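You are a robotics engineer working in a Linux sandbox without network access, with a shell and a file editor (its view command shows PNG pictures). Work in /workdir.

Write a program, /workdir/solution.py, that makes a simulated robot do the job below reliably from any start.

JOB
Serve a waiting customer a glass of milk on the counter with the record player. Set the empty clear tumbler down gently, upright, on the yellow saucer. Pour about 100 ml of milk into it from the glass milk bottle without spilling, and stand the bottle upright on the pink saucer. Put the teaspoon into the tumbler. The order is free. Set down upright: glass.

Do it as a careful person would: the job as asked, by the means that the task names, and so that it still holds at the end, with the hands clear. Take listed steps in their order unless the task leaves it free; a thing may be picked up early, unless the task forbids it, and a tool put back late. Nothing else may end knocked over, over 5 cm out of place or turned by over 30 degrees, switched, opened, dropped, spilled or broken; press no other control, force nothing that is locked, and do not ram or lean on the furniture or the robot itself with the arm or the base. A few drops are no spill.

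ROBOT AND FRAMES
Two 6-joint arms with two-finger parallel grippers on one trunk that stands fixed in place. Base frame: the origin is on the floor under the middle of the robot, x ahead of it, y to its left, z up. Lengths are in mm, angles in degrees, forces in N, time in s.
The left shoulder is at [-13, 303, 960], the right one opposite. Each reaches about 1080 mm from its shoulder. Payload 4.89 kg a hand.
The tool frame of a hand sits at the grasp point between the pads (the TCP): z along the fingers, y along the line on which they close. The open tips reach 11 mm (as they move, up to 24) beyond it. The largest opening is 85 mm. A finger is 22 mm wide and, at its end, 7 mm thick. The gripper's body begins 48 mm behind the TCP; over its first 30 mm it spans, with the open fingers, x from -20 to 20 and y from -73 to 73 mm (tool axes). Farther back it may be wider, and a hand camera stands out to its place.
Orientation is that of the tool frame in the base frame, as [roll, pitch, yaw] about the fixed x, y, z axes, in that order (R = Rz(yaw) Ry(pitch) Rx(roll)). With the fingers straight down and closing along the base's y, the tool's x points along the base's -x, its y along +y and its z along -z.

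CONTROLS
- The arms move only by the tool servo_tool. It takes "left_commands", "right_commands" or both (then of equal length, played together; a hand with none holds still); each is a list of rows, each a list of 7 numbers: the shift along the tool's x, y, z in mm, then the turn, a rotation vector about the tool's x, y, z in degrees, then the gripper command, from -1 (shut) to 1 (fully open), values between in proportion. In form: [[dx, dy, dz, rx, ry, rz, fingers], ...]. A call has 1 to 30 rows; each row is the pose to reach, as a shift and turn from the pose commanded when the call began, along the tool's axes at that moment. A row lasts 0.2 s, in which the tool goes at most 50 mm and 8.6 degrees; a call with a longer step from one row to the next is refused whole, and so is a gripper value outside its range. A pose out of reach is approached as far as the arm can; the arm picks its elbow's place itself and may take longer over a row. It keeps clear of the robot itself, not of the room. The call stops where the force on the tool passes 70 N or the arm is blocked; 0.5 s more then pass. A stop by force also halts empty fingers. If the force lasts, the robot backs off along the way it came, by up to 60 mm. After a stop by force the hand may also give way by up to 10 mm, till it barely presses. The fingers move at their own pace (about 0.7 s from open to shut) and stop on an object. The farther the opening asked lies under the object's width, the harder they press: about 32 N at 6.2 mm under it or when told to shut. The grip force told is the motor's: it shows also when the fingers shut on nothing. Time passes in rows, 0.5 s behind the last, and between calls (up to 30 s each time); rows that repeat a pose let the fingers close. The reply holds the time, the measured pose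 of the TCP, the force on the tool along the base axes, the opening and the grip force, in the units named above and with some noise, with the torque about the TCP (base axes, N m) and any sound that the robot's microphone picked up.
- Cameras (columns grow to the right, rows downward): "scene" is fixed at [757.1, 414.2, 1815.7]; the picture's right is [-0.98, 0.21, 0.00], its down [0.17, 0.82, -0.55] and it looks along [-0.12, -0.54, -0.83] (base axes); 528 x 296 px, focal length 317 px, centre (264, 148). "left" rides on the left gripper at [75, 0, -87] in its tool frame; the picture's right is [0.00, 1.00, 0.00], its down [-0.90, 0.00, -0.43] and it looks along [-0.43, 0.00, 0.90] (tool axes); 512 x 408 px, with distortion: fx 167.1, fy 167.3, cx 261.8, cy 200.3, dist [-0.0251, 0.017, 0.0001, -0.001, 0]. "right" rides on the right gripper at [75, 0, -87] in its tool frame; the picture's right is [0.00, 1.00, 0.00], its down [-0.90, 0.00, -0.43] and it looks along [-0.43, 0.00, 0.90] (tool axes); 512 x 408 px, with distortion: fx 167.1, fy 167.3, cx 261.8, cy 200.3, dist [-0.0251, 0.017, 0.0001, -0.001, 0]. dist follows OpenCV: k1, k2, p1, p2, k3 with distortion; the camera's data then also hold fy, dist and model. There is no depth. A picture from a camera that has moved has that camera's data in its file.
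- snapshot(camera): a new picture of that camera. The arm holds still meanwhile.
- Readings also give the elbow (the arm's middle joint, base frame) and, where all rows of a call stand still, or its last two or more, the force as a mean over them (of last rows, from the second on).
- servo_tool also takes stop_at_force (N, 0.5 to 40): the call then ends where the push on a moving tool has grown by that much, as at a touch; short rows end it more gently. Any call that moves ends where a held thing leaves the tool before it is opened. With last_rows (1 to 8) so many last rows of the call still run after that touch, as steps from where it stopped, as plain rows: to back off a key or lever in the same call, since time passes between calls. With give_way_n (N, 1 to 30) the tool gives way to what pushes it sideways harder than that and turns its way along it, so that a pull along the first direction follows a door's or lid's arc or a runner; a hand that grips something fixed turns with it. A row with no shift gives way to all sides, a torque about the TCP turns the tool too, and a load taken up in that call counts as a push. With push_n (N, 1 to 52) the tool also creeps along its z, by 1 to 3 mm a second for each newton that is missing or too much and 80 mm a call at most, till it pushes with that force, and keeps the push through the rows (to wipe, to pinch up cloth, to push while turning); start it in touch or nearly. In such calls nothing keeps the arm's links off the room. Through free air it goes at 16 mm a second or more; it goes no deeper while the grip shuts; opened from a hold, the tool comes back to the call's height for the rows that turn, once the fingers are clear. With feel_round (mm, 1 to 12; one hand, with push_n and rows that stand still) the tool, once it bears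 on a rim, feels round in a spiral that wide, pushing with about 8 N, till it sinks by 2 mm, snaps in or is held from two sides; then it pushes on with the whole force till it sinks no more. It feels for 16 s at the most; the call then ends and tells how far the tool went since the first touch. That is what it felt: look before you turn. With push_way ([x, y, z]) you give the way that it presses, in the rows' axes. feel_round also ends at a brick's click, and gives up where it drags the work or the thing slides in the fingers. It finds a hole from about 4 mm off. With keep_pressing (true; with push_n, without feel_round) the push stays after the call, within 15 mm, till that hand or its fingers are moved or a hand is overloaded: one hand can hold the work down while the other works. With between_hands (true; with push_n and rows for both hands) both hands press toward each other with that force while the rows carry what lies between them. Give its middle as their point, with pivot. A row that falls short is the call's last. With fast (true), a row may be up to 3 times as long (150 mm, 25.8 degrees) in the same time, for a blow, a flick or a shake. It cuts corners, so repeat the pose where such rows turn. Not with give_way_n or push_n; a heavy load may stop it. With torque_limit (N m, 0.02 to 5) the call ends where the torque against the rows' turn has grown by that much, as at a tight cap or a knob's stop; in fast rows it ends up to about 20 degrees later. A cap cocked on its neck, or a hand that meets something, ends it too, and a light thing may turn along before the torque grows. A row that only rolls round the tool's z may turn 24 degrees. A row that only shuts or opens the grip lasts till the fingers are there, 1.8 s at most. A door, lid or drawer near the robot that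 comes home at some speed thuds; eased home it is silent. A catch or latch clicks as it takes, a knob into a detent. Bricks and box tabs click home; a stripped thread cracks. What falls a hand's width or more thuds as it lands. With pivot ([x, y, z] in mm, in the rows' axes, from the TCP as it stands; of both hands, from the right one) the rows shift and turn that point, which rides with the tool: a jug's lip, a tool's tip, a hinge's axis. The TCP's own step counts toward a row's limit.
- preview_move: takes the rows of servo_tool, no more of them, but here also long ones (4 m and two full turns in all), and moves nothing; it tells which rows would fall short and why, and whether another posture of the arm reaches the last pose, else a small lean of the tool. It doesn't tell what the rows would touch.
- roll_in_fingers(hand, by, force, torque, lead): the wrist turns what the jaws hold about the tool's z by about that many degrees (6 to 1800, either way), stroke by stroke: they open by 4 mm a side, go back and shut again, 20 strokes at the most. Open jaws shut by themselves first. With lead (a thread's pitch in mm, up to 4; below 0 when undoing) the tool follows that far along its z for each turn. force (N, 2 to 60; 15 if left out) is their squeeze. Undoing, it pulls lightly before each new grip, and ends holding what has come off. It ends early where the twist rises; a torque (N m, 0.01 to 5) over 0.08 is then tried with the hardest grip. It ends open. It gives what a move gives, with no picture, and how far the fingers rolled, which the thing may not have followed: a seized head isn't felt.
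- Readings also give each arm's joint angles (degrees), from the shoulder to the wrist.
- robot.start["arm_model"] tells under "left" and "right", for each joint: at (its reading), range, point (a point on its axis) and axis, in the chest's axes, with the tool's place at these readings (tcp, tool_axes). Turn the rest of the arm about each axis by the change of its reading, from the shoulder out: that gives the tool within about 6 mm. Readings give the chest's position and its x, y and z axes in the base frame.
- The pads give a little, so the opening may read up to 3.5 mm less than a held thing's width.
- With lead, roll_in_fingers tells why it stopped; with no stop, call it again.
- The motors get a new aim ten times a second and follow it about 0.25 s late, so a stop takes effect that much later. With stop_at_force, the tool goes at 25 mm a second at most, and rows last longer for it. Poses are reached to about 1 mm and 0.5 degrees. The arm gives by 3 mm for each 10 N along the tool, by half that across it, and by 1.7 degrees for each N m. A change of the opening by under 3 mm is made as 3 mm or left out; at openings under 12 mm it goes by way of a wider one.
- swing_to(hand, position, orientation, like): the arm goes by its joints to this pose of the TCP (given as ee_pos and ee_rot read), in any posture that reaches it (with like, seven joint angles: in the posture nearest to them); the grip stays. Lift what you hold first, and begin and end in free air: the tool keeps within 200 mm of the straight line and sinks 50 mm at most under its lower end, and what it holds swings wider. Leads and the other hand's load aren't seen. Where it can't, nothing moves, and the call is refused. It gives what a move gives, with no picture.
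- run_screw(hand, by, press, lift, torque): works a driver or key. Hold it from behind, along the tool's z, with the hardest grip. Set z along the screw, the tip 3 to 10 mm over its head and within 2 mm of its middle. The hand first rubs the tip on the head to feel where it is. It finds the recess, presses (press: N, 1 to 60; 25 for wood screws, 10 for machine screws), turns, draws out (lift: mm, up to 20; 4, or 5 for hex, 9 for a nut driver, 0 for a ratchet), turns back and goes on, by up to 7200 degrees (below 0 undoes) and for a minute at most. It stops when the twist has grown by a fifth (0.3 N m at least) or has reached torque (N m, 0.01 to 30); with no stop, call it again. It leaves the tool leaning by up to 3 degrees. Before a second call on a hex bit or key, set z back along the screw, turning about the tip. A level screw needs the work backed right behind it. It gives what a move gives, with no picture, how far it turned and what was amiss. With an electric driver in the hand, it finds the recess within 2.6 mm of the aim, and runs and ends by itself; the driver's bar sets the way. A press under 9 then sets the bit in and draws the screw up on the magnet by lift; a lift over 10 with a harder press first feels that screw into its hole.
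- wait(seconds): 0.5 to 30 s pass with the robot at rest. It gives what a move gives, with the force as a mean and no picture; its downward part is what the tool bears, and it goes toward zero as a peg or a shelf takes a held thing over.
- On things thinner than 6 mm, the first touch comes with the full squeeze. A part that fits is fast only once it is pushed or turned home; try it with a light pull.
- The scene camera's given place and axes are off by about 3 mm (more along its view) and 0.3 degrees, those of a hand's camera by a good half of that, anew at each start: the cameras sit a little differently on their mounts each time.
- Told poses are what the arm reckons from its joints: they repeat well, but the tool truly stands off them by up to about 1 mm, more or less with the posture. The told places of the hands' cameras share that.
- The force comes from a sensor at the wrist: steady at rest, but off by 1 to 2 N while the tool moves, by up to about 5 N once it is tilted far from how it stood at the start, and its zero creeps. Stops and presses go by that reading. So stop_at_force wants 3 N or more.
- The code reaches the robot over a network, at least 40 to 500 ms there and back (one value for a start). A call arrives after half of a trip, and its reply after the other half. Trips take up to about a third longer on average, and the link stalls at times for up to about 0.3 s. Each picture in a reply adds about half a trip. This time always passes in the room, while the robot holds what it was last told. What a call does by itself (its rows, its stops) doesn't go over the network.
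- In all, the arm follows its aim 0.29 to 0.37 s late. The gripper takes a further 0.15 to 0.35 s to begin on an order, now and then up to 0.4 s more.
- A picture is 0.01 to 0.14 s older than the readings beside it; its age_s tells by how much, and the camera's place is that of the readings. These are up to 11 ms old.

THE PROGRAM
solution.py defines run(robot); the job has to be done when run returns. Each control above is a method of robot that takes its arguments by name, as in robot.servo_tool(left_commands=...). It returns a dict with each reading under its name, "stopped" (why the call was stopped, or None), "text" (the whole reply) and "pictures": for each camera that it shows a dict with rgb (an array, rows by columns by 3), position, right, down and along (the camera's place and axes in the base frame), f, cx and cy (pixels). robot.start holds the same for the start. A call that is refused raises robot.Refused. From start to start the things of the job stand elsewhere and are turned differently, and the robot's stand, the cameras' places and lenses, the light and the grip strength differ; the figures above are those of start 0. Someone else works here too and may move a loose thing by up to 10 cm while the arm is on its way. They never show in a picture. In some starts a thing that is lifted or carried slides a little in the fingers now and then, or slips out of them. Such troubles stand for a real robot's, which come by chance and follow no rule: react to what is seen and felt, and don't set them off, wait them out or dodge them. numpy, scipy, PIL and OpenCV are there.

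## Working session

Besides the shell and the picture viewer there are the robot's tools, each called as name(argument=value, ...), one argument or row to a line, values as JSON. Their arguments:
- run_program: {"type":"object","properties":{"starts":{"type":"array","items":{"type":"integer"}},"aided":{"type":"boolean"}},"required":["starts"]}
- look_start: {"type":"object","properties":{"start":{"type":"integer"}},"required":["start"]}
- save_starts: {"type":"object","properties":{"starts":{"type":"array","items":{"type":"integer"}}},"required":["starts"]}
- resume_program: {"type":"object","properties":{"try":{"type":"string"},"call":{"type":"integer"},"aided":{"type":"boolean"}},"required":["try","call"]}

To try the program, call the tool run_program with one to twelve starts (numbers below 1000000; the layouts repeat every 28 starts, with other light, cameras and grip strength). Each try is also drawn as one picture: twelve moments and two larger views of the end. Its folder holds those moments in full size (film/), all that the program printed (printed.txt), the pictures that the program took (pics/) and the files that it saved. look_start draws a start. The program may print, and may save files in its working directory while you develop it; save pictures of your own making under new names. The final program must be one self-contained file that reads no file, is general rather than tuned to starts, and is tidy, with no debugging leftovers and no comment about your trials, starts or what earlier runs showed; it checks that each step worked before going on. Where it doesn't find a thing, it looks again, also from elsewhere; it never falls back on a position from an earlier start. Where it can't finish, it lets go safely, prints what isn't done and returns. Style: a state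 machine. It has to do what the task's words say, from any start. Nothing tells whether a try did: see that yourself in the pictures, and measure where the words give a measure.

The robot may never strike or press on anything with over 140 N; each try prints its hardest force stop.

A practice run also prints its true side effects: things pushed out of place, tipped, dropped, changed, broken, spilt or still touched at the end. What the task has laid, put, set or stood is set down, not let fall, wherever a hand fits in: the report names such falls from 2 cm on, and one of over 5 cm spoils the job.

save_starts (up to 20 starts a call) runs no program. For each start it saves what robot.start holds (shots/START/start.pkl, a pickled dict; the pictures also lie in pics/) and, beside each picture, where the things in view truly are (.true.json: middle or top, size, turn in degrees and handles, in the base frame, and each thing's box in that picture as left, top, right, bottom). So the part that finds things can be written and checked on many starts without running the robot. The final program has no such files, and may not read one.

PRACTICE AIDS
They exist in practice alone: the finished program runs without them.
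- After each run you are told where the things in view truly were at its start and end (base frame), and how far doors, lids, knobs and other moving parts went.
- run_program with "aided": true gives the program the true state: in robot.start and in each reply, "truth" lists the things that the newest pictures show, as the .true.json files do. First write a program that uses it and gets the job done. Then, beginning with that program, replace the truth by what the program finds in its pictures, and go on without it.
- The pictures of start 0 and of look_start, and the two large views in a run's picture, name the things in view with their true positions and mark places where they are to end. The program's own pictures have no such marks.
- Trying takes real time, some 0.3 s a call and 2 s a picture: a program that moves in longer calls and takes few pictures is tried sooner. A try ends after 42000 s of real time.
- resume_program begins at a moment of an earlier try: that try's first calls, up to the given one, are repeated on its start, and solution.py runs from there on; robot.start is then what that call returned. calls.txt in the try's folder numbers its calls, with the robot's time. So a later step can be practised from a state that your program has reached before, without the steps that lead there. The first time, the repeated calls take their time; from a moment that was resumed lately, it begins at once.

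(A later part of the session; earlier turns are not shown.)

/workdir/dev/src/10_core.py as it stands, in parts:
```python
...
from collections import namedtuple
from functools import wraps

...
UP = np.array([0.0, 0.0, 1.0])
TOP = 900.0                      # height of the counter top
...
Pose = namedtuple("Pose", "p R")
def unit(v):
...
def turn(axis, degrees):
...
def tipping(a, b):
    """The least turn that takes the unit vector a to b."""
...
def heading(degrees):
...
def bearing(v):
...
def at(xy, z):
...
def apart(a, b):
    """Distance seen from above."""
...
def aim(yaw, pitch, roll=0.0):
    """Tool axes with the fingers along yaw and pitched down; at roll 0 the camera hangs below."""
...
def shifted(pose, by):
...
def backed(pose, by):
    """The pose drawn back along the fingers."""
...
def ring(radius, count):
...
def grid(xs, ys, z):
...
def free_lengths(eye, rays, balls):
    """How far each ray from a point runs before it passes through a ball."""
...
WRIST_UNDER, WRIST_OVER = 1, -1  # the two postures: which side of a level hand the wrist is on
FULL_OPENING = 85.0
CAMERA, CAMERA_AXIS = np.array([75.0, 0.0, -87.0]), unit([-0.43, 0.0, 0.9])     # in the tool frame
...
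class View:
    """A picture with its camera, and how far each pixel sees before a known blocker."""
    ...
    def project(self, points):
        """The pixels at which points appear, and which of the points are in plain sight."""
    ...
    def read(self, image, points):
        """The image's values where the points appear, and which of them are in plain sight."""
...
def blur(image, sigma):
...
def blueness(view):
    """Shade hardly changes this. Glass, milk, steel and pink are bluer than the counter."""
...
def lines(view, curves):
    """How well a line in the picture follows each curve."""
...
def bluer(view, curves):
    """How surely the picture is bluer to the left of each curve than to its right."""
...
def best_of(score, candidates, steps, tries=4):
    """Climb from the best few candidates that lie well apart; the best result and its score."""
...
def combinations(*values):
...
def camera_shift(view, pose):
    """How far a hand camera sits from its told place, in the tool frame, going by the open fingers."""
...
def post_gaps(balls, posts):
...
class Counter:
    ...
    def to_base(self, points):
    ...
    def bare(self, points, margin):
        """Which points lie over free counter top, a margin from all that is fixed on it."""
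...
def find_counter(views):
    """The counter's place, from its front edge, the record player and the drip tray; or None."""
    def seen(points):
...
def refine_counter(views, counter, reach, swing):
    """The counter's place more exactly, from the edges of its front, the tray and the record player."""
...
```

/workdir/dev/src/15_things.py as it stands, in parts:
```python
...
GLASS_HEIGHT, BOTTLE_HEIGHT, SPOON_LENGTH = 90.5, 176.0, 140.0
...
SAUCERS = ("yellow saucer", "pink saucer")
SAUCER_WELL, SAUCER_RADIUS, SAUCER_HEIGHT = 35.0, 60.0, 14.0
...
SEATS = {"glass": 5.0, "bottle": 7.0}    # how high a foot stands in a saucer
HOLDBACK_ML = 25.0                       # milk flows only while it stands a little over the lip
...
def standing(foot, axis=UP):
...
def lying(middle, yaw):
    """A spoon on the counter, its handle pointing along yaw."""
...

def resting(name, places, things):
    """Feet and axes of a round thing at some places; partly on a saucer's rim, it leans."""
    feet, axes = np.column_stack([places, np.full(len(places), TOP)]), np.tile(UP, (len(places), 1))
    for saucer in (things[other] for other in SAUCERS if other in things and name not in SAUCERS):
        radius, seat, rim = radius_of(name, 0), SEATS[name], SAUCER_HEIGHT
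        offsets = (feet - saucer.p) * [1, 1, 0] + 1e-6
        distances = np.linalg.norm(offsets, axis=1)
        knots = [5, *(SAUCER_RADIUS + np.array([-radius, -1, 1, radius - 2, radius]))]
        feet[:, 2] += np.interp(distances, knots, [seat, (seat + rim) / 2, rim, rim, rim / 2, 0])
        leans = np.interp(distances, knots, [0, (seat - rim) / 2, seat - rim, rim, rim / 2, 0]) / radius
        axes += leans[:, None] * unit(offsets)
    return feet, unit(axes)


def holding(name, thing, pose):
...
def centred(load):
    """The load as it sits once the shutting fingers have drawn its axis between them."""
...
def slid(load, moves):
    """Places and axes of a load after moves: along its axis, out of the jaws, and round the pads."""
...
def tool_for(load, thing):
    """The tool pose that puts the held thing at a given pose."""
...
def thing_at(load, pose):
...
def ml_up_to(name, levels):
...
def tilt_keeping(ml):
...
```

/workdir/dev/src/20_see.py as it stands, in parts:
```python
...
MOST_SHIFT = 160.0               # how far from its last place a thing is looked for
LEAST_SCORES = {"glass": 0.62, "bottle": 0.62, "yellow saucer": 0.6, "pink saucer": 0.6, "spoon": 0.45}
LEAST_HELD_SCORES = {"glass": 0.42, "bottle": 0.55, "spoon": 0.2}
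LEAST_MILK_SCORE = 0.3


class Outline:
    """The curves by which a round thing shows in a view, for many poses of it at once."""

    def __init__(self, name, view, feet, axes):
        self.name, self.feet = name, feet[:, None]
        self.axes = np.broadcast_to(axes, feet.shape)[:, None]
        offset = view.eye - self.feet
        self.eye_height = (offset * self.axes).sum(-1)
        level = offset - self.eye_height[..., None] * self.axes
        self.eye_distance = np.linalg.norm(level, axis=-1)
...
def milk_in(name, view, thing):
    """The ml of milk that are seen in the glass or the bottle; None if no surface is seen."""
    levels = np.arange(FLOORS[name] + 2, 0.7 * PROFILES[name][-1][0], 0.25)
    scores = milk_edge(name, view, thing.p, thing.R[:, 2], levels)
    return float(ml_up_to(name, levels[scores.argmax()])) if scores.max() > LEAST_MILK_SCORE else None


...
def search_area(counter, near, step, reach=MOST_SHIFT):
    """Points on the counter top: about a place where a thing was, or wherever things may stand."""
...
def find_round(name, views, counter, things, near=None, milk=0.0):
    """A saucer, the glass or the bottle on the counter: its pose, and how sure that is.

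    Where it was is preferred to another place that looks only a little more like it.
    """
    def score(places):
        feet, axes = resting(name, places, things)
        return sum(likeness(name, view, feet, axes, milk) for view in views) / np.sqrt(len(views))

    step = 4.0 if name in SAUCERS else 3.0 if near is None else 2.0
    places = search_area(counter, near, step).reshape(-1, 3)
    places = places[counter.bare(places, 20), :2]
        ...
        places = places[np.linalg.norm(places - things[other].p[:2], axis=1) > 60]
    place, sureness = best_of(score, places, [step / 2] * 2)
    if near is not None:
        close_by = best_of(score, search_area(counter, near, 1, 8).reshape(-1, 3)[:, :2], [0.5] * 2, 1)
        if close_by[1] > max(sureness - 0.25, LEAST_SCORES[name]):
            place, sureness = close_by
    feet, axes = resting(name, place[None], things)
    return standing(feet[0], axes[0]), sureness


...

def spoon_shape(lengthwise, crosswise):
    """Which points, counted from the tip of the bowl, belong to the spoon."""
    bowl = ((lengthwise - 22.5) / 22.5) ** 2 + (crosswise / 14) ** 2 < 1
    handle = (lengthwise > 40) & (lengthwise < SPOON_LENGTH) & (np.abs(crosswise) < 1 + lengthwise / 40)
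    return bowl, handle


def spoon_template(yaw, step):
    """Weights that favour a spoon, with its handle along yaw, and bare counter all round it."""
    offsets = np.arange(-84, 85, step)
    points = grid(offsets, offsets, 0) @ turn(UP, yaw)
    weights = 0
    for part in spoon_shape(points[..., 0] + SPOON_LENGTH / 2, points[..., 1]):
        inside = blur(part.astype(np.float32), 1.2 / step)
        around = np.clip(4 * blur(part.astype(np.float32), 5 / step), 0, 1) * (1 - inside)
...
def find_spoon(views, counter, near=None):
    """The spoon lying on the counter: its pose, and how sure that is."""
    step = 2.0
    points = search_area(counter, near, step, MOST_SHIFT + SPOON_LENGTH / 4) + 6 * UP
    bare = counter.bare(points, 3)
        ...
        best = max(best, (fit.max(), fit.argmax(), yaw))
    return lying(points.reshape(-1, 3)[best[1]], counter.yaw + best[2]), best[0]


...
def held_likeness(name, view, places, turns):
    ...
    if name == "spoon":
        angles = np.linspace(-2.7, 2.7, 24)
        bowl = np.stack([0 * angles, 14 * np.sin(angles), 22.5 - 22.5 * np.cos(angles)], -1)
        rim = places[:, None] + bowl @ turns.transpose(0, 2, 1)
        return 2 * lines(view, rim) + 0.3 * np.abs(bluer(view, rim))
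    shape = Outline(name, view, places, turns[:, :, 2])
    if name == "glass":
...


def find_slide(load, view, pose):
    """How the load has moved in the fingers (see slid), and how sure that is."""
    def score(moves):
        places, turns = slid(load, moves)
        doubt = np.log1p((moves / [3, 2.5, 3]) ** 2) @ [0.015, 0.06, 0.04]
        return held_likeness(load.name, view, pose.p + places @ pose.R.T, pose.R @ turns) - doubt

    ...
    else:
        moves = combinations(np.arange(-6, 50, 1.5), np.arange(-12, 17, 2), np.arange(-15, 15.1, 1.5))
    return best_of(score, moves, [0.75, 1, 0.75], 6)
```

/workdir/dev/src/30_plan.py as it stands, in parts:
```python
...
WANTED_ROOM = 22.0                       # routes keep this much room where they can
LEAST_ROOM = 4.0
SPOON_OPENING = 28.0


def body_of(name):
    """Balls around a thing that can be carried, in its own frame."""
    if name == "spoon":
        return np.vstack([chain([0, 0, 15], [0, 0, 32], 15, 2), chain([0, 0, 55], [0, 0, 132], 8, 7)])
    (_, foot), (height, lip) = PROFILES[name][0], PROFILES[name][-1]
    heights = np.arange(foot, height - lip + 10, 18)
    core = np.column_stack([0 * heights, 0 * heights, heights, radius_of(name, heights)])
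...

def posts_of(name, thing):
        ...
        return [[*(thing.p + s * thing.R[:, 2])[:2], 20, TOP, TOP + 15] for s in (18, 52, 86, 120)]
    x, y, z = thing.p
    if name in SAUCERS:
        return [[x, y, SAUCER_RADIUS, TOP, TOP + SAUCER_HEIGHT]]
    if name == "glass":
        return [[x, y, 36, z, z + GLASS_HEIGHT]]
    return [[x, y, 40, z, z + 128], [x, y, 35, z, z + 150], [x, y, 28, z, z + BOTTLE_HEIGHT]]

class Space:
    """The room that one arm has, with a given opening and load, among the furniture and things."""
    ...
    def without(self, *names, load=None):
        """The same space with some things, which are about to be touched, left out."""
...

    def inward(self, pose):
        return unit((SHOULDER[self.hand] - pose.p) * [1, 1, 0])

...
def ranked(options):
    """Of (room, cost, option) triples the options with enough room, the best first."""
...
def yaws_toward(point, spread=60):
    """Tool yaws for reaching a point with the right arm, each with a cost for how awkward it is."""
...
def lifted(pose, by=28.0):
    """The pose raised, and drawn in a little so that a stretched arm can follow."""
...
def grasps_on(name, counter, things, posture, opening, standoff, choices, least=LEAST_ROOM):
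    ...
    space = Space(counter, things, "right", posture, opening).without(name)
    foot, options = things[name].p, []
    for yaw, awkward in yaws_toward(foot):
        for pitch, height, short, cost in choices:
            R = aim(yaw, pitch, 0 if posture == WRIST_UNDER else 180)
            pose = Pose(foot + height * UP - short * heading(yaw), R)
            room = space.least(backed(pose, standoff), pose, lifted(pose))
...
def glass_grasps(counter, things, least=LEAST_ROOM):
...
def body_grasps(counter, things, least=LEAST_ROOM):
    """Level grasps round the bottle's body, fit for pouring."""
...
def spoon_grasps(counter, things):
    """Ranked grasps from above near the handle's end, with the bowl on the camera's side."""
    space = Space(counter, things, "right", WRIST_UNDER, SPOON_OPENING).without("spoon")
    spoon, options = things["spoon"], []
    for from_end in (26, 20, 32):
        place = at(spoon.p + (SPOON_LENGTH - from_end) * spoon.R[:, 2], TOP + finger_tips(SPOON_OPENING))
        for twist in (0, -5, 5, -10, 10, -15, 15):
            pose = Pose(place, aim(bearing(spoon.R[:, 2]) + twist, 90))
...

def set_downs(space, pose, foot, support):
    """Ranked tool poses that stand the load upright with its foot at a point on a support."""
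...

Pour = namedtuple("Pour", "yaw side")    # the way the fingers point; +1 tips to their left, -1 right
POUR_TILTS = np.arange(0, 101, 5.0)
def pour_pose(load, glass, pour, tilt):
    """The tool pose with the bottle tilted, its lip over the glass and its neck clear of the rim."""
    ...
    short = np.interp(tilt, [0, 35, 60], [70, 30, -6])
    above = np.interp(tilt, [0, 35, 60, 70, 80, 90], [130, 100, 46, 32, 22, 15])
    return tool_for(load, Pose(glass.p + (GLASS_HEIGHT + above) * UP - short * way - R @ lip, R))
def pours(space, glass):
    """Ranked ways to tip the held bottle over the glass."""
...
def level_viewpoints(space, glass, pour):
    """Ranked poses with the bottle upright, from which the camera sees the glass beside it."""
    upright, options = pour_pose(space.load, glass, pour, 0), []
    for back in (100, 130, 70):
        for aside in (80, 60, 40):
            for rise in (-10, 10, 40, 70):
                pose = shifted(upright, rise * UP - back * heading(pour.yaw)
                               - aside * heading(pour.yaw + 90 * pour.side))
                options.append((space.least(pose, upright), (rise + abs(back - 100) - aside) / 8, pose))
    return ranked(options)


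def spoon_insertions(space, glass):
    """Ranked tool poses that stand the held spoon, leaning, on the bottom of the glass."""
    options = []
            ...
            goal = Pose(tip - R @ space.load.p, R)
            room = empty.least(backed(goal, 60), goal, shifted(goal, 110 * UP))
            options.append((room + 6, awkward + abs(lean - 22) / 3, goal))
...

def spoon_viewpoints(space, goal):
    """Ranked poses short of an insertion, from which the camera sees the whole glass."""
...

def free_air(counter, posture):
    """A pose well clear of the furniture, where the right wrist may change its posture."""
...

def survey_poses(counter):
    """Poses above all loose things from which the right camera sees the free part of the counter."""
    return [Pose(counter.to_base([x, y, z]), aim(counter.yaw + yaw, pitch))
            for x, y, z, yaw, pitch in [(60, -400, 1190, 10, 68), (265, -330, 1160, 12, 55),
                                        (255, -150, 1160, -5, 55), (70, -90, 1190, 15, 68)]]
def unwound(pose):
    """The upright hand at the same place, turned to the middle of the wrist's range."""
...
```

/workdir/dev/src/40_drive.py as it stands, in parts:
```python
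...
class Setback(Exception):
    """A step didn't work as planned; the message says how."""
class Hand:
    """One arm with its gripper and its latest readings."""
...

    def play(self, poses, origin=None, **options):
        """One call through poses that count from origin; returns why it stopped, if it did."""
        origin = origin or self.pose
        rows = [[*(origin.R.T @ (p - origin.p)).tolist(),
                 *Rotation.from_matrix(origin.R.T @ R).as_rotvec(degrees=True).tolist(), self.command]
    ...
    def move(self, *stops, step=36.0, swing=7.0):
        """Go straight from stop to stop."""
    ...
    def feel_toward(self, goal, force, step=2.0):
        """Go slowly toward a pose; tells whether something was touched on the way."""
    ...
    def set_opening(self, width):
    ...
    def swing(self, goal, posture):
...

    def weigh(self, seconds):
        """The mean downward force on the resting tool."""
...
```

```bash
cd /workdir/dev; export OMP_NUM_THREADS=1 OPENBLAS_NUM_THREADS=1
python - <<'E'
p='src/20_see.py'; s=open(p).read()
def rep(a,b):
    global s
    assert s.count(a)==1,(s.count(a),a)
    s=s.replace(a,b)
rep('''LEAST_SCORES = {"glass": 0.62, "bottle": 0.62, "yellow saucer": 0.6, "pink saucer": 0.6, "spoon": 0.45}
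LEAST_HELD_SCORES = {"glass": 0.42, "bottle": 0.55, "spoon": 0.2}
LEAST_MILK_SCORE = 0.3
''','''LEAST_SCORES = {"glass": 0.85, "bottle": 0.78, "yellow saucer": 0.75, "pink saucer": 0.75,
                "spoon": 0.5, "milk": 0.28, "handle": 0.2}
LEAST_HELD_SCORES = {"glass": 0.42, "bottle": 0.55, "spoon": 0.42}
''')
rep('''    return float(ml_up_to(name, levels[scores.argmax()])) if scores.max() > LEAST_MILK_SCORE else None
''','''    ml = float(ml_up_to(name, levels[scores.argmax()]))
    return ml if sure("milk", scores.max()) else None
''')
rep('''class Outline:
''','''def sure(what, score, share=1.0):
    return score > share * LEAST_SCORES[what]


class Outline:
''')
rep('''    """A saucer, the glass or the bottle on the counter: its pose, and how sure that is.

    Where it was is preferred to another place that looks only a little more like it.
    """
''','''    """The pose of a saucer, the glass or the bottle on the counter; None if it isn't seen.

    It takes less to be believed close to where it was than at another place.
    """
''')
rep('''    place, sureness = best_of(score, places, [step / 2] * 2)
    if near is not None:
        close_by = best_of(score, search_area(counter, near, 1, 8).reshape(-1, 3)[:, :2], [0.5] * 2, 1)
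        if close_by[1] > max(sureness - 0.25, LEAST_SCORES[name]):
            place, sureness = close_by
    feet, axes = resting(name, place[None], things)
    return standing(feet[0], axes[0]), sureness
''','''    place, best = best_of(score, places, [step / 2] * 2)
    share = 1.0
    if near is not None:
        close_by = best_of(score, search_area(counter, near, 1, 8).reshape(-1, 3)[:, :2], [0.5] * 2, 1)
        if close_by[1] > best - 0.25:
            (place, best), share = close_by, 0.62
    feet, axes = resting(name, place[None], things)
    return standing(feet[0], axes[0]) if sure(name, best, share) else None
''')
rep('''def spoon_shape(lengthwise, crosswise):
    """Which points, counted from the tip of the bowl, belong to the spoon."""
    bowl = ((lengthwise - 22.5) / 22.5) ** 2 + (crosswise / 14) ** 2 < 1
    handle = (lengthwise > 40) & (lengthwise < SPOON_LENGTH) & (np.abs(crosswise) < 1 + lengthwise / 40)
    return bowl, handle


def spoon_template(yaw, step):
    """Weights that favour a spoon, with its handle along yaw, and bare counter all round it."""
    offsets = np.arange(-84, 85, step)
    points = grid(offsets, offsets, 0) @ turn(UP, yaw)
    weights = 0
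    for part in spoon_shape(points[..., 0] + SPOON_LENGTH / 2, points[..., 1]):
''','''# Half widths along the spoon, from the tip of the bowl.
BOWL = np.array([[0.5, 3, 7, 12, 18, 24, 30, 35, 39, 42.5], [4, 6.8, 9.5, 12, 13.7, 14, 13.3, 11.5, 8.7, 4.3]])
HANDLE = np.array([[42.5, SPOON_LENGTH], [2.0, 4.5]])


def spoon_template(yaw, step):
    """Weights that favour a spoon, with its handle along yaw, and bare counter all round it."""
    offsets = np.arange(-84, 85, step)
    points = grid(offsets, offsets, 0) @ turn(UP, yaw)
    weights = 0
    for widths in (BOWL, HANDLE):
        part = np.abs(points[..., 1]) < np.interp(points[..., 0] + SPOON_LENGTH / 2, *widths, 0, 0)
''')
rep('''    """The spoon lying on the counter: its pose, and how sure that is."""
''','''    """The pose of the spoon that lies on the counter; None if it isn't seen."""
''')
rep('''    return lying(points.reshape(-1, 3)[best[1]], counter.yaw + best[2]), best[0]
''','''    spoon = lying(points.reshape(-1, 3)[best[1]], counter.yaw + best[2])
    return spoon if sure("spoon", best[0]) else None


@per_view
def tone(view):
    return np.dstack([np.log(blur(view.rgb.mean(2), 0.7) + 25), 2 * blueness(view)])


def handle_shows(view, glass):
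    """Whether a spoon's handle is seen to lean in the glass and to stand out over its rim."""
    lengths = np.linspace(50, 134, 22)

    def differ(a, b):
        return np.linalg.norm(a - b, axis=-1)

    def score(leanings):
        ways = Rotation.from_rotvec(np.radians(leanings[:, :1]) * UP).apply([1, 0, 0])
        tips = glass.p + 8 * UP - leanings[:, 1:2] * ways + leanings[:, 2:] * np.cross(UP, ways)
        axes = unit(glass.p + GLASS_HEIGHT * UP + 32 * ways - tips)[:, None]
        middle = tips[:, None] + lengths[:, None] * axes
        aside = unit(np.cross(axes, middle - view.eye)) * (np.interp(lengths, *HANDLE) + 2.5)[:, None]
        (own, visible), (left, _), (right, _) = (view.read(tone(view), middle + k * aside) for k in (0, 1, -1))
        streak = np.clip(differ(own, left) + differ(own, right) - 1.5 * differ(left, right), -0.1, 0.6) * visible
        span = differ(view.project(middle[:, 0])[0], view.project(middle[:, -1])[0])
        return streak.reshape(len(tips), 2, -1).mean(2).min(1) * np.minimum(1, span / 40)

    leanings = combinations(np.arange(0, 360, 2.0), np.arange(4, 30, 3), np.arange(-12, 13, 3))
    return sure("handle", best_of(score, leanings, [1, 1.5, 1.5])[1])
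''')
rep('''        angles = np.linspace(-2.7, 2.7, 24)
        bowl = np.stack([0 * angles, 14 * np.sin(angles), 22.5 - 22.5 * np.cos(angles)], -1)
        rim = places[:, None] + bowl @ turns.transpose(0, 2, 1)
        return 2 * lines(view, rim) + 0.3 * np.abs(bluer(view, rim))
''','''        half = np.column_stack([np.full(BOWL.shape[1], -5.0), BOWL[1], BOWL[0]])
        rims = [places[:, None] + (np.vstack([half[::-1], half * [1, -1, 1]]) + [0, aside, 0])
                @ turns.transpose(0, 2, 1) for aside in (-1.5, 0, 1.5)]
        return np.max([2 * lines(view, rim) + bluer(view, rim) for rim in rims], 0)
''')
rep('''    """How the load has moved in the fingers (see slid), and how sure that is."""
''','''    """How the load has moved in the fingers (see slid); None if it isn't recognised."""
''')
rep("[0.015, 0.06, 0.04]","[0.015, 0.11, 0.04]")
rep('''    return best_of(score, moves, [0.75, 1, 0.75], 6)
''','''    move, best = best_of(score, moves, [0.75, 1, 0.75], 6)
    return move if sure_held(load.name, best) else None
''')
rep('''class Outline:
''','''def sure_held(name, score):
    return score > LEAST_HELD_SCORES[name]


class Outline:
''')
open(p,'w').write(s)

p='src/30_plan.py'; s=open(p).read()
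rep('''    if name == "spoon":
        return [[*(thing.p + s * thing.R[:, 2])[:2], 20, TOP, TOP + 15] for s in (18, 52, 86, 120)]
    x, y, z = thing.p
''','''    x, y, z = thing.p
    if name == "spoon" and thing.R[2, 2] > 0.5:
        return [[x, y, 60, z, z + SPOON_LENGTH]]
    if name == "spoon":
        return [[*(thing.p + s * thing.R[:, 2])[:2], 20, TOP, TOP + 15] for s in (18, 52, 86, 120)]
''')
rep('''    def inward(self, pose):
''','''    def hidden(self, pose, glass):
        """The share of the glass that the hand's camera can't see from a pose."""
        points = np.vstack([ring(33, 8) + height * UP for height in (0, 40, GLASS_HEIGHT)])
        sights = (glass.p + points - pose.p) @ pose.R - CAMERA
        near = self.tool[np.linalg.norm(self.tool[:, :3] - CAMERA, axis=1) > 45]
        covered = free_lengths(CAMERA, unit(sights), near) < np.linalg.norm(sights, axis=1)
        return np.mean(covered | (unit(sights) @ CAMERA_AXIS < 0.6))

    def inward(self, pose):
''')
rep('''    foot, options = things[name].p, []
''','''    foot, axis, options = things[name].p, things[name].R[:, 2], []
''')
rep("pose = Pose(foot + height * UP - short","pose = Pose(foot + height * axis - short")
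rep('''    space = Space(counter, things, "right", WRIST_UNDER, SPOON_OPENING).without("spoon")
    spoon, options = things["spoon"], []
''','''    spoon, options = things["spoon"], []
    under = [saucer for saucer in SAUCERS if apart(things[saucer].p, middle_of(spoon)) < SAUCER_RADIUS]
    space = Space(counter, things, "right", WRIST_UNDER, SPOON_OPENING).without("spoon", *under)
''')
a=s.index('def set_downs('); b=s.index('Pour = namedtuple')
s=s[:a]+'''def upright_at(load, pose, foot):
    """The tool pose, facing as pose does, that stands the load upright with its foot at a point."""
    held = thing_at(load, pose)
    return tool_for(load, Pose(foot, tipping(held.R[:, 2], UP) @ held.R))


def set_downs(space, pose, foot):
    """Ranked tool poses that stand the load upright with its foot at a point."""
    load, options = space.load, []
    start = upright_at(load, pose, foot)
    under = [saucer for saucer in SAUCERS if apart(space.things[saucer].p, foot) < SAUCER_RADIUS]
    empty = Space(space.counter, space.things, "right", space.posture, FULL_OPENING)
    laden = space.without(*under, load=load)
    for yaw, awkward in yaws_toward(foot):
        goal = upright_at(load, Pose(foot, turn(UP, yaw - bearing(start.R[:, 2])) @ start.R), foot)
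        room = min(empty.least(backed(goal, 80), goal),
                   laden.least(shifted(goal, 30 * UP), shifted(goal, HOVER * UP)))
        options.append((room, awkward, goal))
    return ranked(options)


def free_places(space):
    """Places on the counter where a thing can stand, clear of all else."""
    places = search_area(space.counter, None, 40).reshape(-1, 3)
    balls = np.column_stack([places + 5 * UP, np.full(len(places), 60.0)])
    return list(places[space.counter.bare(places, 70) & (post_gaps(balls, space.posts) > 0)])


'''+s[b:]
rep('''SPOON_OPENING = 28.0
''','''SPOON_OPENING = 28.0
HOVER = 42.0                             # how high over its place a load is looked at
''')
rep("[130, 100, 46, 32, 22, 15]","[130, 100, 44, 30, 20, 13]")
rep('''    for back in (100, 130, 70):
        for aside in (80, 60, 40):
            for rise in (-10, 10, 40, 70):
                pose = shifted(upright, rise * UP - back * heading(pour.yaw)
                               - aside * heading(pour.yaw + 90 * pour.side))
                options.append((space.least(pose, upright), (rise + abs(back - 100) - aside) / 8, pose))
    return ranked(options)
''','''    for back, aside, rise in combinations([100, 130, 160, 70], [80, 60, 40], [-10, 10, 40, 70]):
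        pose = shifted(upright, rise * UP - back * heading(pour.yaw) - aside * heading(pour.yaw + 90 * pour.side))
        cost = (rise + abs(back - 100) - aside) / 12 + 50 * space.hidden(pose, glass)
        options.append((space.least(pose, upright), cost, pose))
    return ranked(options)
''')
a=s.index('def spoon_viewpoints('); b=s.index('def free_air')
s=s[:a]+'''def spoon_viewpoints(space, glass, goal):
    """Ranked poses short of an insertion, from which the camera sees the glass beside the spoon."""
    forward, over, options = unit(goal.R[:, 2] * [1, 1, 0]), shifted(goal, SPOON_DROP * UP), []
    for back, aside, rise in combinations([70, 100, 40], [55, -55, 75, -75], [50, 80, SPOON_DROP]):
        pose = shifted(goal, rise * UP - back * forward + aside * np.cross(UP, forward))
        cost = (rise + abs(back - 70) + abs(aside)) / 12 + 50 * space.hidden(pose, glass)
        options.append((space.least(pose, Pose(at(pose.p, over.p[2]), goal.R), over), cost, pose))
    return ranked(options)


'''+s[b:]
rep('''def spoon_insertions(space, glass):
''','''SPOON_DROP = 115.0                       # the spoon is lowered straight into the glass from this high


def spoon_insertions(space, glass):
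''')
rep("goal, shifted(goal, 110 * UP))","goal, shifted(goal, SPOON_DROP * UP))")
rep('''def survey_poses(counter):
    """Poses above all loose things from which the right camera sees the free part of the counter."""
    return [Pose(counter.to_base([x, y, z]), aim(counter.yaw + yaw, pitch))
''','''def survey_poses(counter, attempt):
    """Poses above all loose things from which the right camera sees the free part of the counter."""
    offset = [[0, 0, 0], [-45, -50, -10], [-25, 45, 15]][attempt % 3]
    return [Pose(counter.to_base(np.add([x, y, z], offset)), aim(counter.yaw + yaw, pitch))
''')
open(p,'w').write(s)

p='src/15_things.py'; s=open(p).read()
rep('''def resting(name''','''def middle_of(spoon):
    return spoon.p + SPOON_LENGTH / 2 * spoon.R[:, 2]


def resting(name''')
open(p,'w').write(s)

p='src/40_drive.py'; s=open(p).read()
a=s.index('    def weigh(')
s=s[:a]+'''    def wait(self, seconds):
        self.reply = self.robot.wait(seconds=seconds)
'''
rep('''    def play(self, poses, origin=None, **options):
        """One call through poses that count from origin; returns why it stopped, if it did."""
        origin = origin or self.pose
''','''    def play(self, poses, **options):
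        """One call through some poses; returns why it stopped, if it did."""
        origin = self.pose
''')
open(p,'w').write(s)
E
cat > src/50_job.py <<'E'


# ---------------------------------------------------------------- the job

WANTED_ML, ENOUGH_ML = 100.0, 89.0
MOST_ML = 520.0                  # the bottle holds no more than this
GRIP_WIDTHS = {"glass": (62, 76), "bottle": (44, 83), "spoon": (1, 18)}
FIRM_HOLD = (12.0, 10.0, 7.0)    # how far a load may have moved (see slid) and still be worked with
LOST_HOLD = (45.0, 0.0, 0.0)     # what is assumed of a held load that isn't recognised
PARKING = Pose(np.array([400.0, 390.0, 1270.0]), aim(-45, 50))
MOST_SETBACKS = 12


class Job:
    """The state machine. Each state is a method that returns the next state, or None at the end.

    find_room -> survey -> choose -> take_glass -> place_glass -> choose
                                  -> take_bottle -> (pour ->) place_bottle -> choose
                                  -> take_spoon -> place_spoon -> choose
                                  -> finish
    A setback in any state leads to recover and a new survey; too many lead to give_up.
    """

    def __init__(self, robot):
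        self.robot = robot
        self.right, self.left = Hand(robot, "right"), Hand(robot, "left")
        self.counter = None
        self.things = {}             # what stands or lies on the counter, by name
        self.load = None             # what the right hand holds, as last seen
        self.as_taken = None         # how it sat in the fingers when they shut
        self.taken_at = None         # where the hand was then
        self.slide = np.zeros(3)     # how it has moved in them since
        self.milk = 0.0              # ml in the glass
        self.in_bottle = MOST_ML     # ml in the bottle, or at the most while that isn't known
        self.spoon_in = False
        self.surveys = 0
        self.setbacks = 0

    def run(self):
        state = self.find_room
        while state:
            try:
                state = state()
            except (Setback, self.robot.Refused) as setback:
                print(f"{state.__name__}: {setback}")
                self.setbacks += 1
                if state in (self.find_room, self.finish, self.give_up):
                    state = None
                else:
                    state = self.recover if self.setbacks < MOST_SETBACKS else self.give_up
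        left_over = self.not_done()
        print("Not done: " + "; ".join(left_over) if left_over else f"Served, with {self.milk:.0f} ml of milk.")

    # ------------------------------------------------------------ what is known

    def stands_on(self, name, saucer):
        return (name in self.things and saucer in self.things
                and apart(self.things[name].p, self.things[saucer].p) < 14)

    def poured(self):
        return self.milk > ENOUGH_ML

    def holds(self):
        least, most = GRIP_WIDTHS[self.load.name] if self.load else (0, 0)
        return least < self.right.opening < most

    def not_done(self):
        steps = [(self.stands_on("glass", "yellow saucer"), "the tumbler isn't on the yellow saucer"),
                 (self.poured(), f"only {self.milk:.0f} ml of milk are poured"),
                 (self.stands_on("bottle", "pink saucer"), "the bottle isn't on the pink saucer"),
                 (self.spoon_in, "the teaspoon isn't in the tumbler"),
                 (not self.holds(), "the hand has found no safe place for what it holds")]
        return [text for done, text in steps if not done]

    def space(self):
        return Space(self.counter, self.things, "right", self.right.posture, self.right.opening, self.load)

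    # ------------------------------------------------------------ looking

    def view(self, camera, picture):
        blockers = [hand.balls(own_camera=hand.name == camera) for hand in (self.right, self.left)]
        if self.counter:
            blockers.append(self.counter.blockers())
        for hand in (self.right, self.left):
            if hand.name == camera:
                picture = {**picture, "position": picture["position"] + hand.pose.R @ hand.camera_shift}
        return View(picture, np.vstack(blockers))

    def look(self, *cameras):
        return [self.view(camera, self.robot.snapshot(camera=camera)["pictures"][camera])
                for camera in cameras]

    def locate(self, name, views, things, before=None):
        if name == "spoon":
            found = find_spoon(views, self.counter, middle_of(before) if before else None)
        else:
            found = find_round(name, views, self.counter, things, before.p if before else None, self.milk)
        if found is None:
            raise Setback(f"the {name} isn't seen")
        return found

    def find_again(self, name, views):
        """Update a thing's place from new pictures; returns how far it was off."""
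        before = self.things[name]
        found = self.things[name] = self.locate(name, views, self.things, before)
        return max(apart(found.p, before.p), apart(middle_of(found), middle_of(before)))

    def check_grip(self):
        if self.load and not self.holds():
            raise Setback(f"the {self.load.name} isn't in the hand")

    def see_load(self, view):
        """Update how the load sits in the fingers; returns how far its foot has moved."""
        self.check_grip()
        slide = find_slide(self.as_taken, view, self.right.pose)
        self.slide = np.array(LOST_HOLD) if slide is None else slide
        places, turns = slid(self.as_taken, self.slide[None])
        before, self.load = self.load, self.load._replace(p=places[0], R=turns[0])
        return float(np.linalg.norm(self.load.p - before.p))

    def check_hold(self, view):
        self.see_load(view)
        if (np.abs(self.slide) > FIRM_HOLD).any():
            raise Setback(f"the {self.load.name} has slid in the fingers")

    # ------------------------------------------------------------ moving

    def travel(self, goal):
        route = self.space().route(self.right.pose, goal)
        if route is None:
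            raise Setback("there is no free way")
        self.right.move(*route, step=30.0 if self.load else 42.0)
        self.check_grip()

    def first_reachable(self, options, pose_of=lambda option: option):
        space = self.space()
        for option in islice(options, 12):
            if space.route(self.right.pose, pose_of(option)):
                return option
        raise Setback("there is no room for the hand")

    def take_posture(self, posture):
        if self.right.posture != posture:
            self.travel(free_air(self.counter, self.right.posture))
            self.right.swing(free_air(self.counter, posture), posture)

    def rise_and_unwind(self):
        """Raise the hand, whose fingers point down, and turn the wrist to the middle of its range."""
        pose = self.right.pose
        high = Pose(at(pose.p, max(pose.p[2], TOP + 225)), pose.R)
        self.right.move(high, unwound(high), step=30.0)
        self.check_grip()

    def hover(self, pose):
        """Go high over a place with the fingers down, and turn the wrist there as in pose."""
        high = Pose(at(pose.p, TOP + 225), pose.R)
        self.travel(unwound(high))
        self.right.move(high)

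    def withdraw(self):
        """Open the empty hand, and draw it back and up, clear of whatever may stand about it."""
        self.right.set_opening(self.right.opening + 20)
        space, pose = self.space(), self.right.pose
        if pose.p[2] > TOP + 240:
            return
        if space.least(pose, backed(pose, 60)) > min(space.least(pose), LEAST_ROOM) - 2:
            self.right.move(backed(pose, 60), step=14.0)
        if pose.R[2, 2] < -0.99:
            self.rise_and_unwind()
        high = Pose(at(self.right.pose.p, TOP + 270), self.right.pose.R)
        self.travel(self.first_reachable(shifted(high, far * space.inward(high)) for far in (0, 60, 150, 280)))

    # ------------------------------------------------------------ taking and putting

    def line_up(self, name, plan):
        """Bring the open hand before a thing and look at it; returns the grasp that fits what is seen."""
        for _ in range(4):
            grasps = plan(self.counter, self.things)
            if not grasps:
                raise Setback(f"there is no room to grasp the {name}")
            self.take_posture(grasps[0].posture)
            self.right.set_opening(grasps[0].opening)
            if name == "spoon":
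                self.hover(grasps[0].pose)
            grasp = self.first_reachable(grasps, lambda option: backed(option.pose, option.standoff))
            self.travel(backed(grasp.pose, grasp.standoff))
            relation = holding(name, self.things[name], grasp.pose)
            for _ in range(3):
                off = self.find_again(name, self.look("right"))
                if off > 12:
                    break
                pose = tool_for(relation, self.things[name])
                self.right.move(backed(pose, grasp.standoff))
                if off < 4:
                    return pose
        raise Setback(f"the {name} doesn't stay in one place")

    def take(self, name, plan):
        pose = self.line_up(name, plan)
        if name == "spoon":
            self.right.move(backed(pose, 24), step=14.0)
            if not self.right.feel_toward(backed(pose, -6), 4.0):
                raise Setback("the fingers didn't reach the counter")
        elif self.right.feel_toward(pose, 9.0, step=5.0):
            raise Setback(f"the fingers met something on their way round the {name}")
        self.right.set_opening(0)
        self.taken_at, self.slide = self.right.pose, np.zeros(3)
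        self.load = self.as_taken = centred(holding(name, self.things.pop(name), self.taken_at))
        self.check_grip()
        self.right.move(lifted(self.right.pose), step=8.0)
        self.check_hold(*self.look("right"))

    def lower_until_touch(self, lowest):
        """Lower the hand until it is stopped twice at one height."""
        for attempt in range(5):
            height = self.right.pose.p[2]
            if not self.right.feel_toward(lowest, 4.0, step=1.6):
                break
            self.check_grip()
            if attempt and height - self.right.pose.p[2] < 1.2:
                return
        raise Setback(f"the {self.load.name} found nothing to rest on")

    def carry_over(self, feet):
        """Bring the load just over the first of some places where it can be stood; returns that place."""
        space, pose = self.space(), self.right.pose
        options = ((foot, shifted(goal, HOVER * UP)) for foot in feet
                   for goal in set_downs(space, pose, foot)[:12 if len(feet) == 1 else 3])
        foot, over = self.first_reachable(options, lambda option: option[1])
        self.travel(over)
        return foot

    def put_down(self, foot):
        """Stand the load, which hangs just over a place, there; let go and draw back."""
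        name, goal = self.load.name, upright_at(self.load, self.right.pose, foot)
        self.right.move(shifted(goal, HOVER * UP), step=8.0, swing=3.0)
        self.lower_until_touch(shifted(goal, -(10 + max(self.slide[0], 0)) * UP))
        if self.right.pose.p[2] > goal.p[2] + 10:
            self.see_load(*self.look("right"))
            if thing_at(self.load, self.right.pose).p[2] > foot[2] + 10:
                self.right.move(shifted(self.right.pose, 25 * UP), step=8.0)
                raise Setback(f"something is in the way under the {name}")
        self.right.set_opening(min(self.right.opening + 20, FULL_OPENING))
        self.things[name], self.load = standing(foot), None
        self.right.move(backed(self.right.pose, 75), step=15.0)

    def put_on(self, saucer):
        name = self.load.name
        for _ in range(5):
            self.carry_over([at(self.things[saucer].p, TOP + SEATS[name])])
            views = self.look("right", "left", "scene")
            if max(self.see_load(views[0]), self.find_again(saucer, views)) < 6:
                break
        else:
            raise Setback(f"the {saucer} doesn't stay in one place")
        self.put_down(at(self.things[saucer].p, TOP + SEATS[name]))
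        views = self.look("right", "left", "scene")
        self.find_again(saucer, views)
        self.find_again(name, views)
        if not self.stands_on(name, saucer):
            raise Setback(f"the {name} isn't in the middle of the {saucer}")

    def put_back(self):
        """Lay the spoon where it was taken, or stand another load on the nearest free place."""
        if self.load.name == "spoon":
            if self.right.pose.R[2, 2] > -0.99:
                self.hover(self.taken_at)
            self.travel(backed(self.taken_at, 40))
            self.right.feel_toward(backed(self.taken_at, 1), 4.0)
            self.load = None
            return
        here = thing_at(self.load, self.right.pose).p
        feet = free_places(self.space()) + [thing_at(self.as_taken, self.taken_at).p]
        if self.load.name == "bottle":
            feet.append(at(self.things["pink saucer"].p, TOP + SEATS["bottle"]))
        foot = self.carry_over(sorted(feet, key=lambda foot: apart(foot, here) - 30 * (foot[2] - TOP)))
        self.see_load(*self.look("right"))
        self.put_down(foot)

    # ------------------------------------------------------------ pouring

    def face_glass(self):
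        """Hold the bottle where its camera sees the milk and the glass; returns the way to pour and that view."""
        for _ in range(4):
            space, glass = self.space(), self.things["glass"]
            plans = ((pour, pose) for pour in pours(space, glass) for pose in level_viewpoints(space, glass, pour)[:2])
            pour, viewpoint = self.first_reachable(plans, lambda plan: plan[1])
            self.travel(viewpoint)
            view, = self.look("right")
            self.check_hold(view)
            if self.find_again("glass", [view]) < 8:
                return pour, view
        raise Setback("the glass doesn't stay in one place")

    def tip(self, pour, ml):
        """Tip the bottle slowly over the glass until so many ml can have run out, and right it again."""
        hand, glass, load = self.right, self.things["glass"], self.load
        flowing, last = tilt_keeping(self.in_bottle + HOLDBACK_ML), tilt_keeping(self.in_bottle - ml)

        def turn_to(tilt, step, rise=0.0):
            now = np.degrees(np.arccos(np.clip(thing_at(load, hand.pose).R[2, 2], -1, 1)))
            tilts = np.linspace(now, tilt, int(abs(tilt - now) / step) + 2)
            hand.move(*[shifted(pour_pose(load, glass, pour, t), rise * UP) for t in tilts], step=25.0)

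        try:
            turn_to(flowing - 8, 4.0)
            self.check_hold(*self.look("right"))
            load = self.load
            turn_to(flowing, 1.0)
            self.milk, self.in_bottle = self.milk + ml * (self.in_bottle < MOST_ML), self.in_bottle - ml
            turn_to(last, 0.14)
            hand.wait(5.0)
            turn_to(last - 12, 6.0)
            hand.wait(1.5)
        except Setback:
            turn_to(0, 4.0, rise=50.0)
            raise
        turn_to(0, 4.0)
        self.check_grip()

    # ------------------------------------------------------------ states

    def find_room(self):
        pictures = self.robot.start["pictures"]
        for hand in (self.right, self.left):
            hand.camera_shift = camera_shift(self.view(hand.name, pictures[hand.name]), hand.pose)
        self.counter = find_counter([self.view(camera, picture) for camera, picture in pictures.items()])
        for yaw in (0, 30, -20):
            self.left.move(Pose(PARKING.p, turn(UP, yaw) @ PARKING.R))
            self.counter = self.counter or find_counter(self.look("right", "left", "scene"))
            if self.counter:
                return self.survey
        raise Setback("the counter isn't seen")

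    def survey(self):
        self.take_posture(WRIST_UNDER)
        self.right.set_opening(FULL_OPENING)
        views, found = [], {}
        for pose in survey_poses(self.counter, self.surveys):
            if self.space().route(self.right.pose, pose):
                self.travel(pose)
                views += self.look("right")
        if not self.surveys:
            self.counter = refine_counter(views, self.counter, 12, 1.5)
        self.surveys += 1
        views += self.look("left", "scene")
        for name in (*SAUCERS, "bottle", "glass"):
            self.things[name] = found[name] = self.locate(name, views, found)
        if not self.spoon_in:
            self.things["spoon"] = self.locate("spoon", views, found)
        return self.choose

    def choose(self):
        if not self.stands_on("glass", "yellow saucer"):
            bottle_in_way = (not self.stands_on("bottle", "pink saucer")
                             and not glass_grasps(self.counter, self.things, WANTED_ROOM / 2))
            return self.take_bottle if bottle_in_way else self.take_glass
        if not (self.poured() and self.stands_on("bottle", "pink saucer")):
            return self.take_bottle
        return self.finish if self.spoon_in else self.take_spoon

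    def take_glass(self):
        self.take("glass", glass_grasps)
        return self.place_glass

    def place_glass(self):
        self.put_on("yellow saucer")
        return self.choose

    def take_bottle(self):
        to_pour = self.stands_on("glass", "yellow saucer") and not self.poured()
        by_body = to_pour and (self.stands_on("bottle", "pink saucer")
                               or body_grasps(self.counter, self.things, WANTED_ROOM / 2))
        self.take("bottle", body_grasps if by_body else neck_grasps)
        return self.pour if by_body else self.place_bottle

    def pour(self):
        pour, view = self.face_glass()
        viewpoint, had = self.right.pose, self.milk
        before = milk_in("bottle", view, thing_at(self.load, viewpoint))
        self.in_bottle = before or self.in_bottle
        if self.in_bottle < HOLDBACK_ML + 10:
            print("pour: the bottle is empty")
            return self.give_up
        self.tip(pour, WANTED_ML - 2 - had)
        self.travel(viewpoint)
        view, = self.look("right")
        self.see_load(view)
        after = milk_in("bottle", view, thing_at(self.load, self.right.pose))
        amounts = [milk_in("glass", view, self.things["glass"]), before and self.milk,
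                   before and after and had + before - after]
        self.milk = float(np.median([amount for amount in amounts if amount] or [had]))
        return self.place_bottle if self.poured() else self.pour

    def place_bottle(self):
        self.put_on("pink saucer")
        return self.choose

    def take_spoon(self):
        self.take("spoon", spoon_grasps)
        self.rise_and_unwind()
        return self.place_spoon

    def place_spoon(self):
        space, glass = self.space(), self.things["glass"]
        plans = ((goal, pose) for goal in spoon_insertions(space, glass)
                 for pose in spoon_viewpoints(space, glass, goal)[:2])
        goal, viewpoint = self.first_reachable(plans, lambda plan: plan[1])
        self.travel(viewpoint)
        view, = self.look("right")
        tip = thing_at(self.load, goal).p
        self.check_hold(view)
        if self.find_again("glass", [view]) > 8:
            raise Setback("the glass has been moved")
        goal = shifted(goal, tip + self.things["glass"].p - glass.p - thing_at(self.load, goal).p)
        over = shifted(goal, SPOON_DROP * UP)
        self.right.move(Pose(at(viewpoint.p, over.p[2]), goal.R), over, step=25.0)
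        self.check_grip()
        self.right.feel_toward(shifted(goal, -3 * UP), 3.0, step=4.0)
        if self.holds() and self.right.pose.p[2] > goal.p[2] + 15:
            self.right.move(over, step=12.0)
            raise Setback("the spoon was stopped over the bottom of the glass")
        self.right.set_opening(30.0)
        self.things["spoon"], self.load = standing(self.things["glass"].p), None
        self.right.move(backed(self.right.pose, 70), step=14.0)
        return self.check_spoon

    def check_spoon(self):
        pose = self.right.pose
        for rise, aside in ((0, 0), (30, 45), (30, -45)):
            if rise:
                self.travel(shifted(backed(pose, 15), rise * UP + aside * pose.R[:, 1]))
            self.spoon_in = handle_shows(*self.look("right"), self.things["glass"])
            if self.spoon_in:
                return self.choose
        raise Setback("the spoon isn't seen in the glass")

    def recover(self):
        if self.holds():
            self.put_back()
        self.load = None
        self.withdraw()
        return self.survey

    def give_up(self):
        self.recover()
        return None

    def finish(self):
        self.withdraw()
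        return None


def run(robot):
    Job(robot).run()
E
sed -i 's/^from functools import wraps/from functools import wraps\nfrom itertools import islice/; /^from scipy.optimize/d' src/10_core.py; python -c "
from data import *"; python -m pyflakes --version
```

```text
python3.13: No module named pyflakes
```

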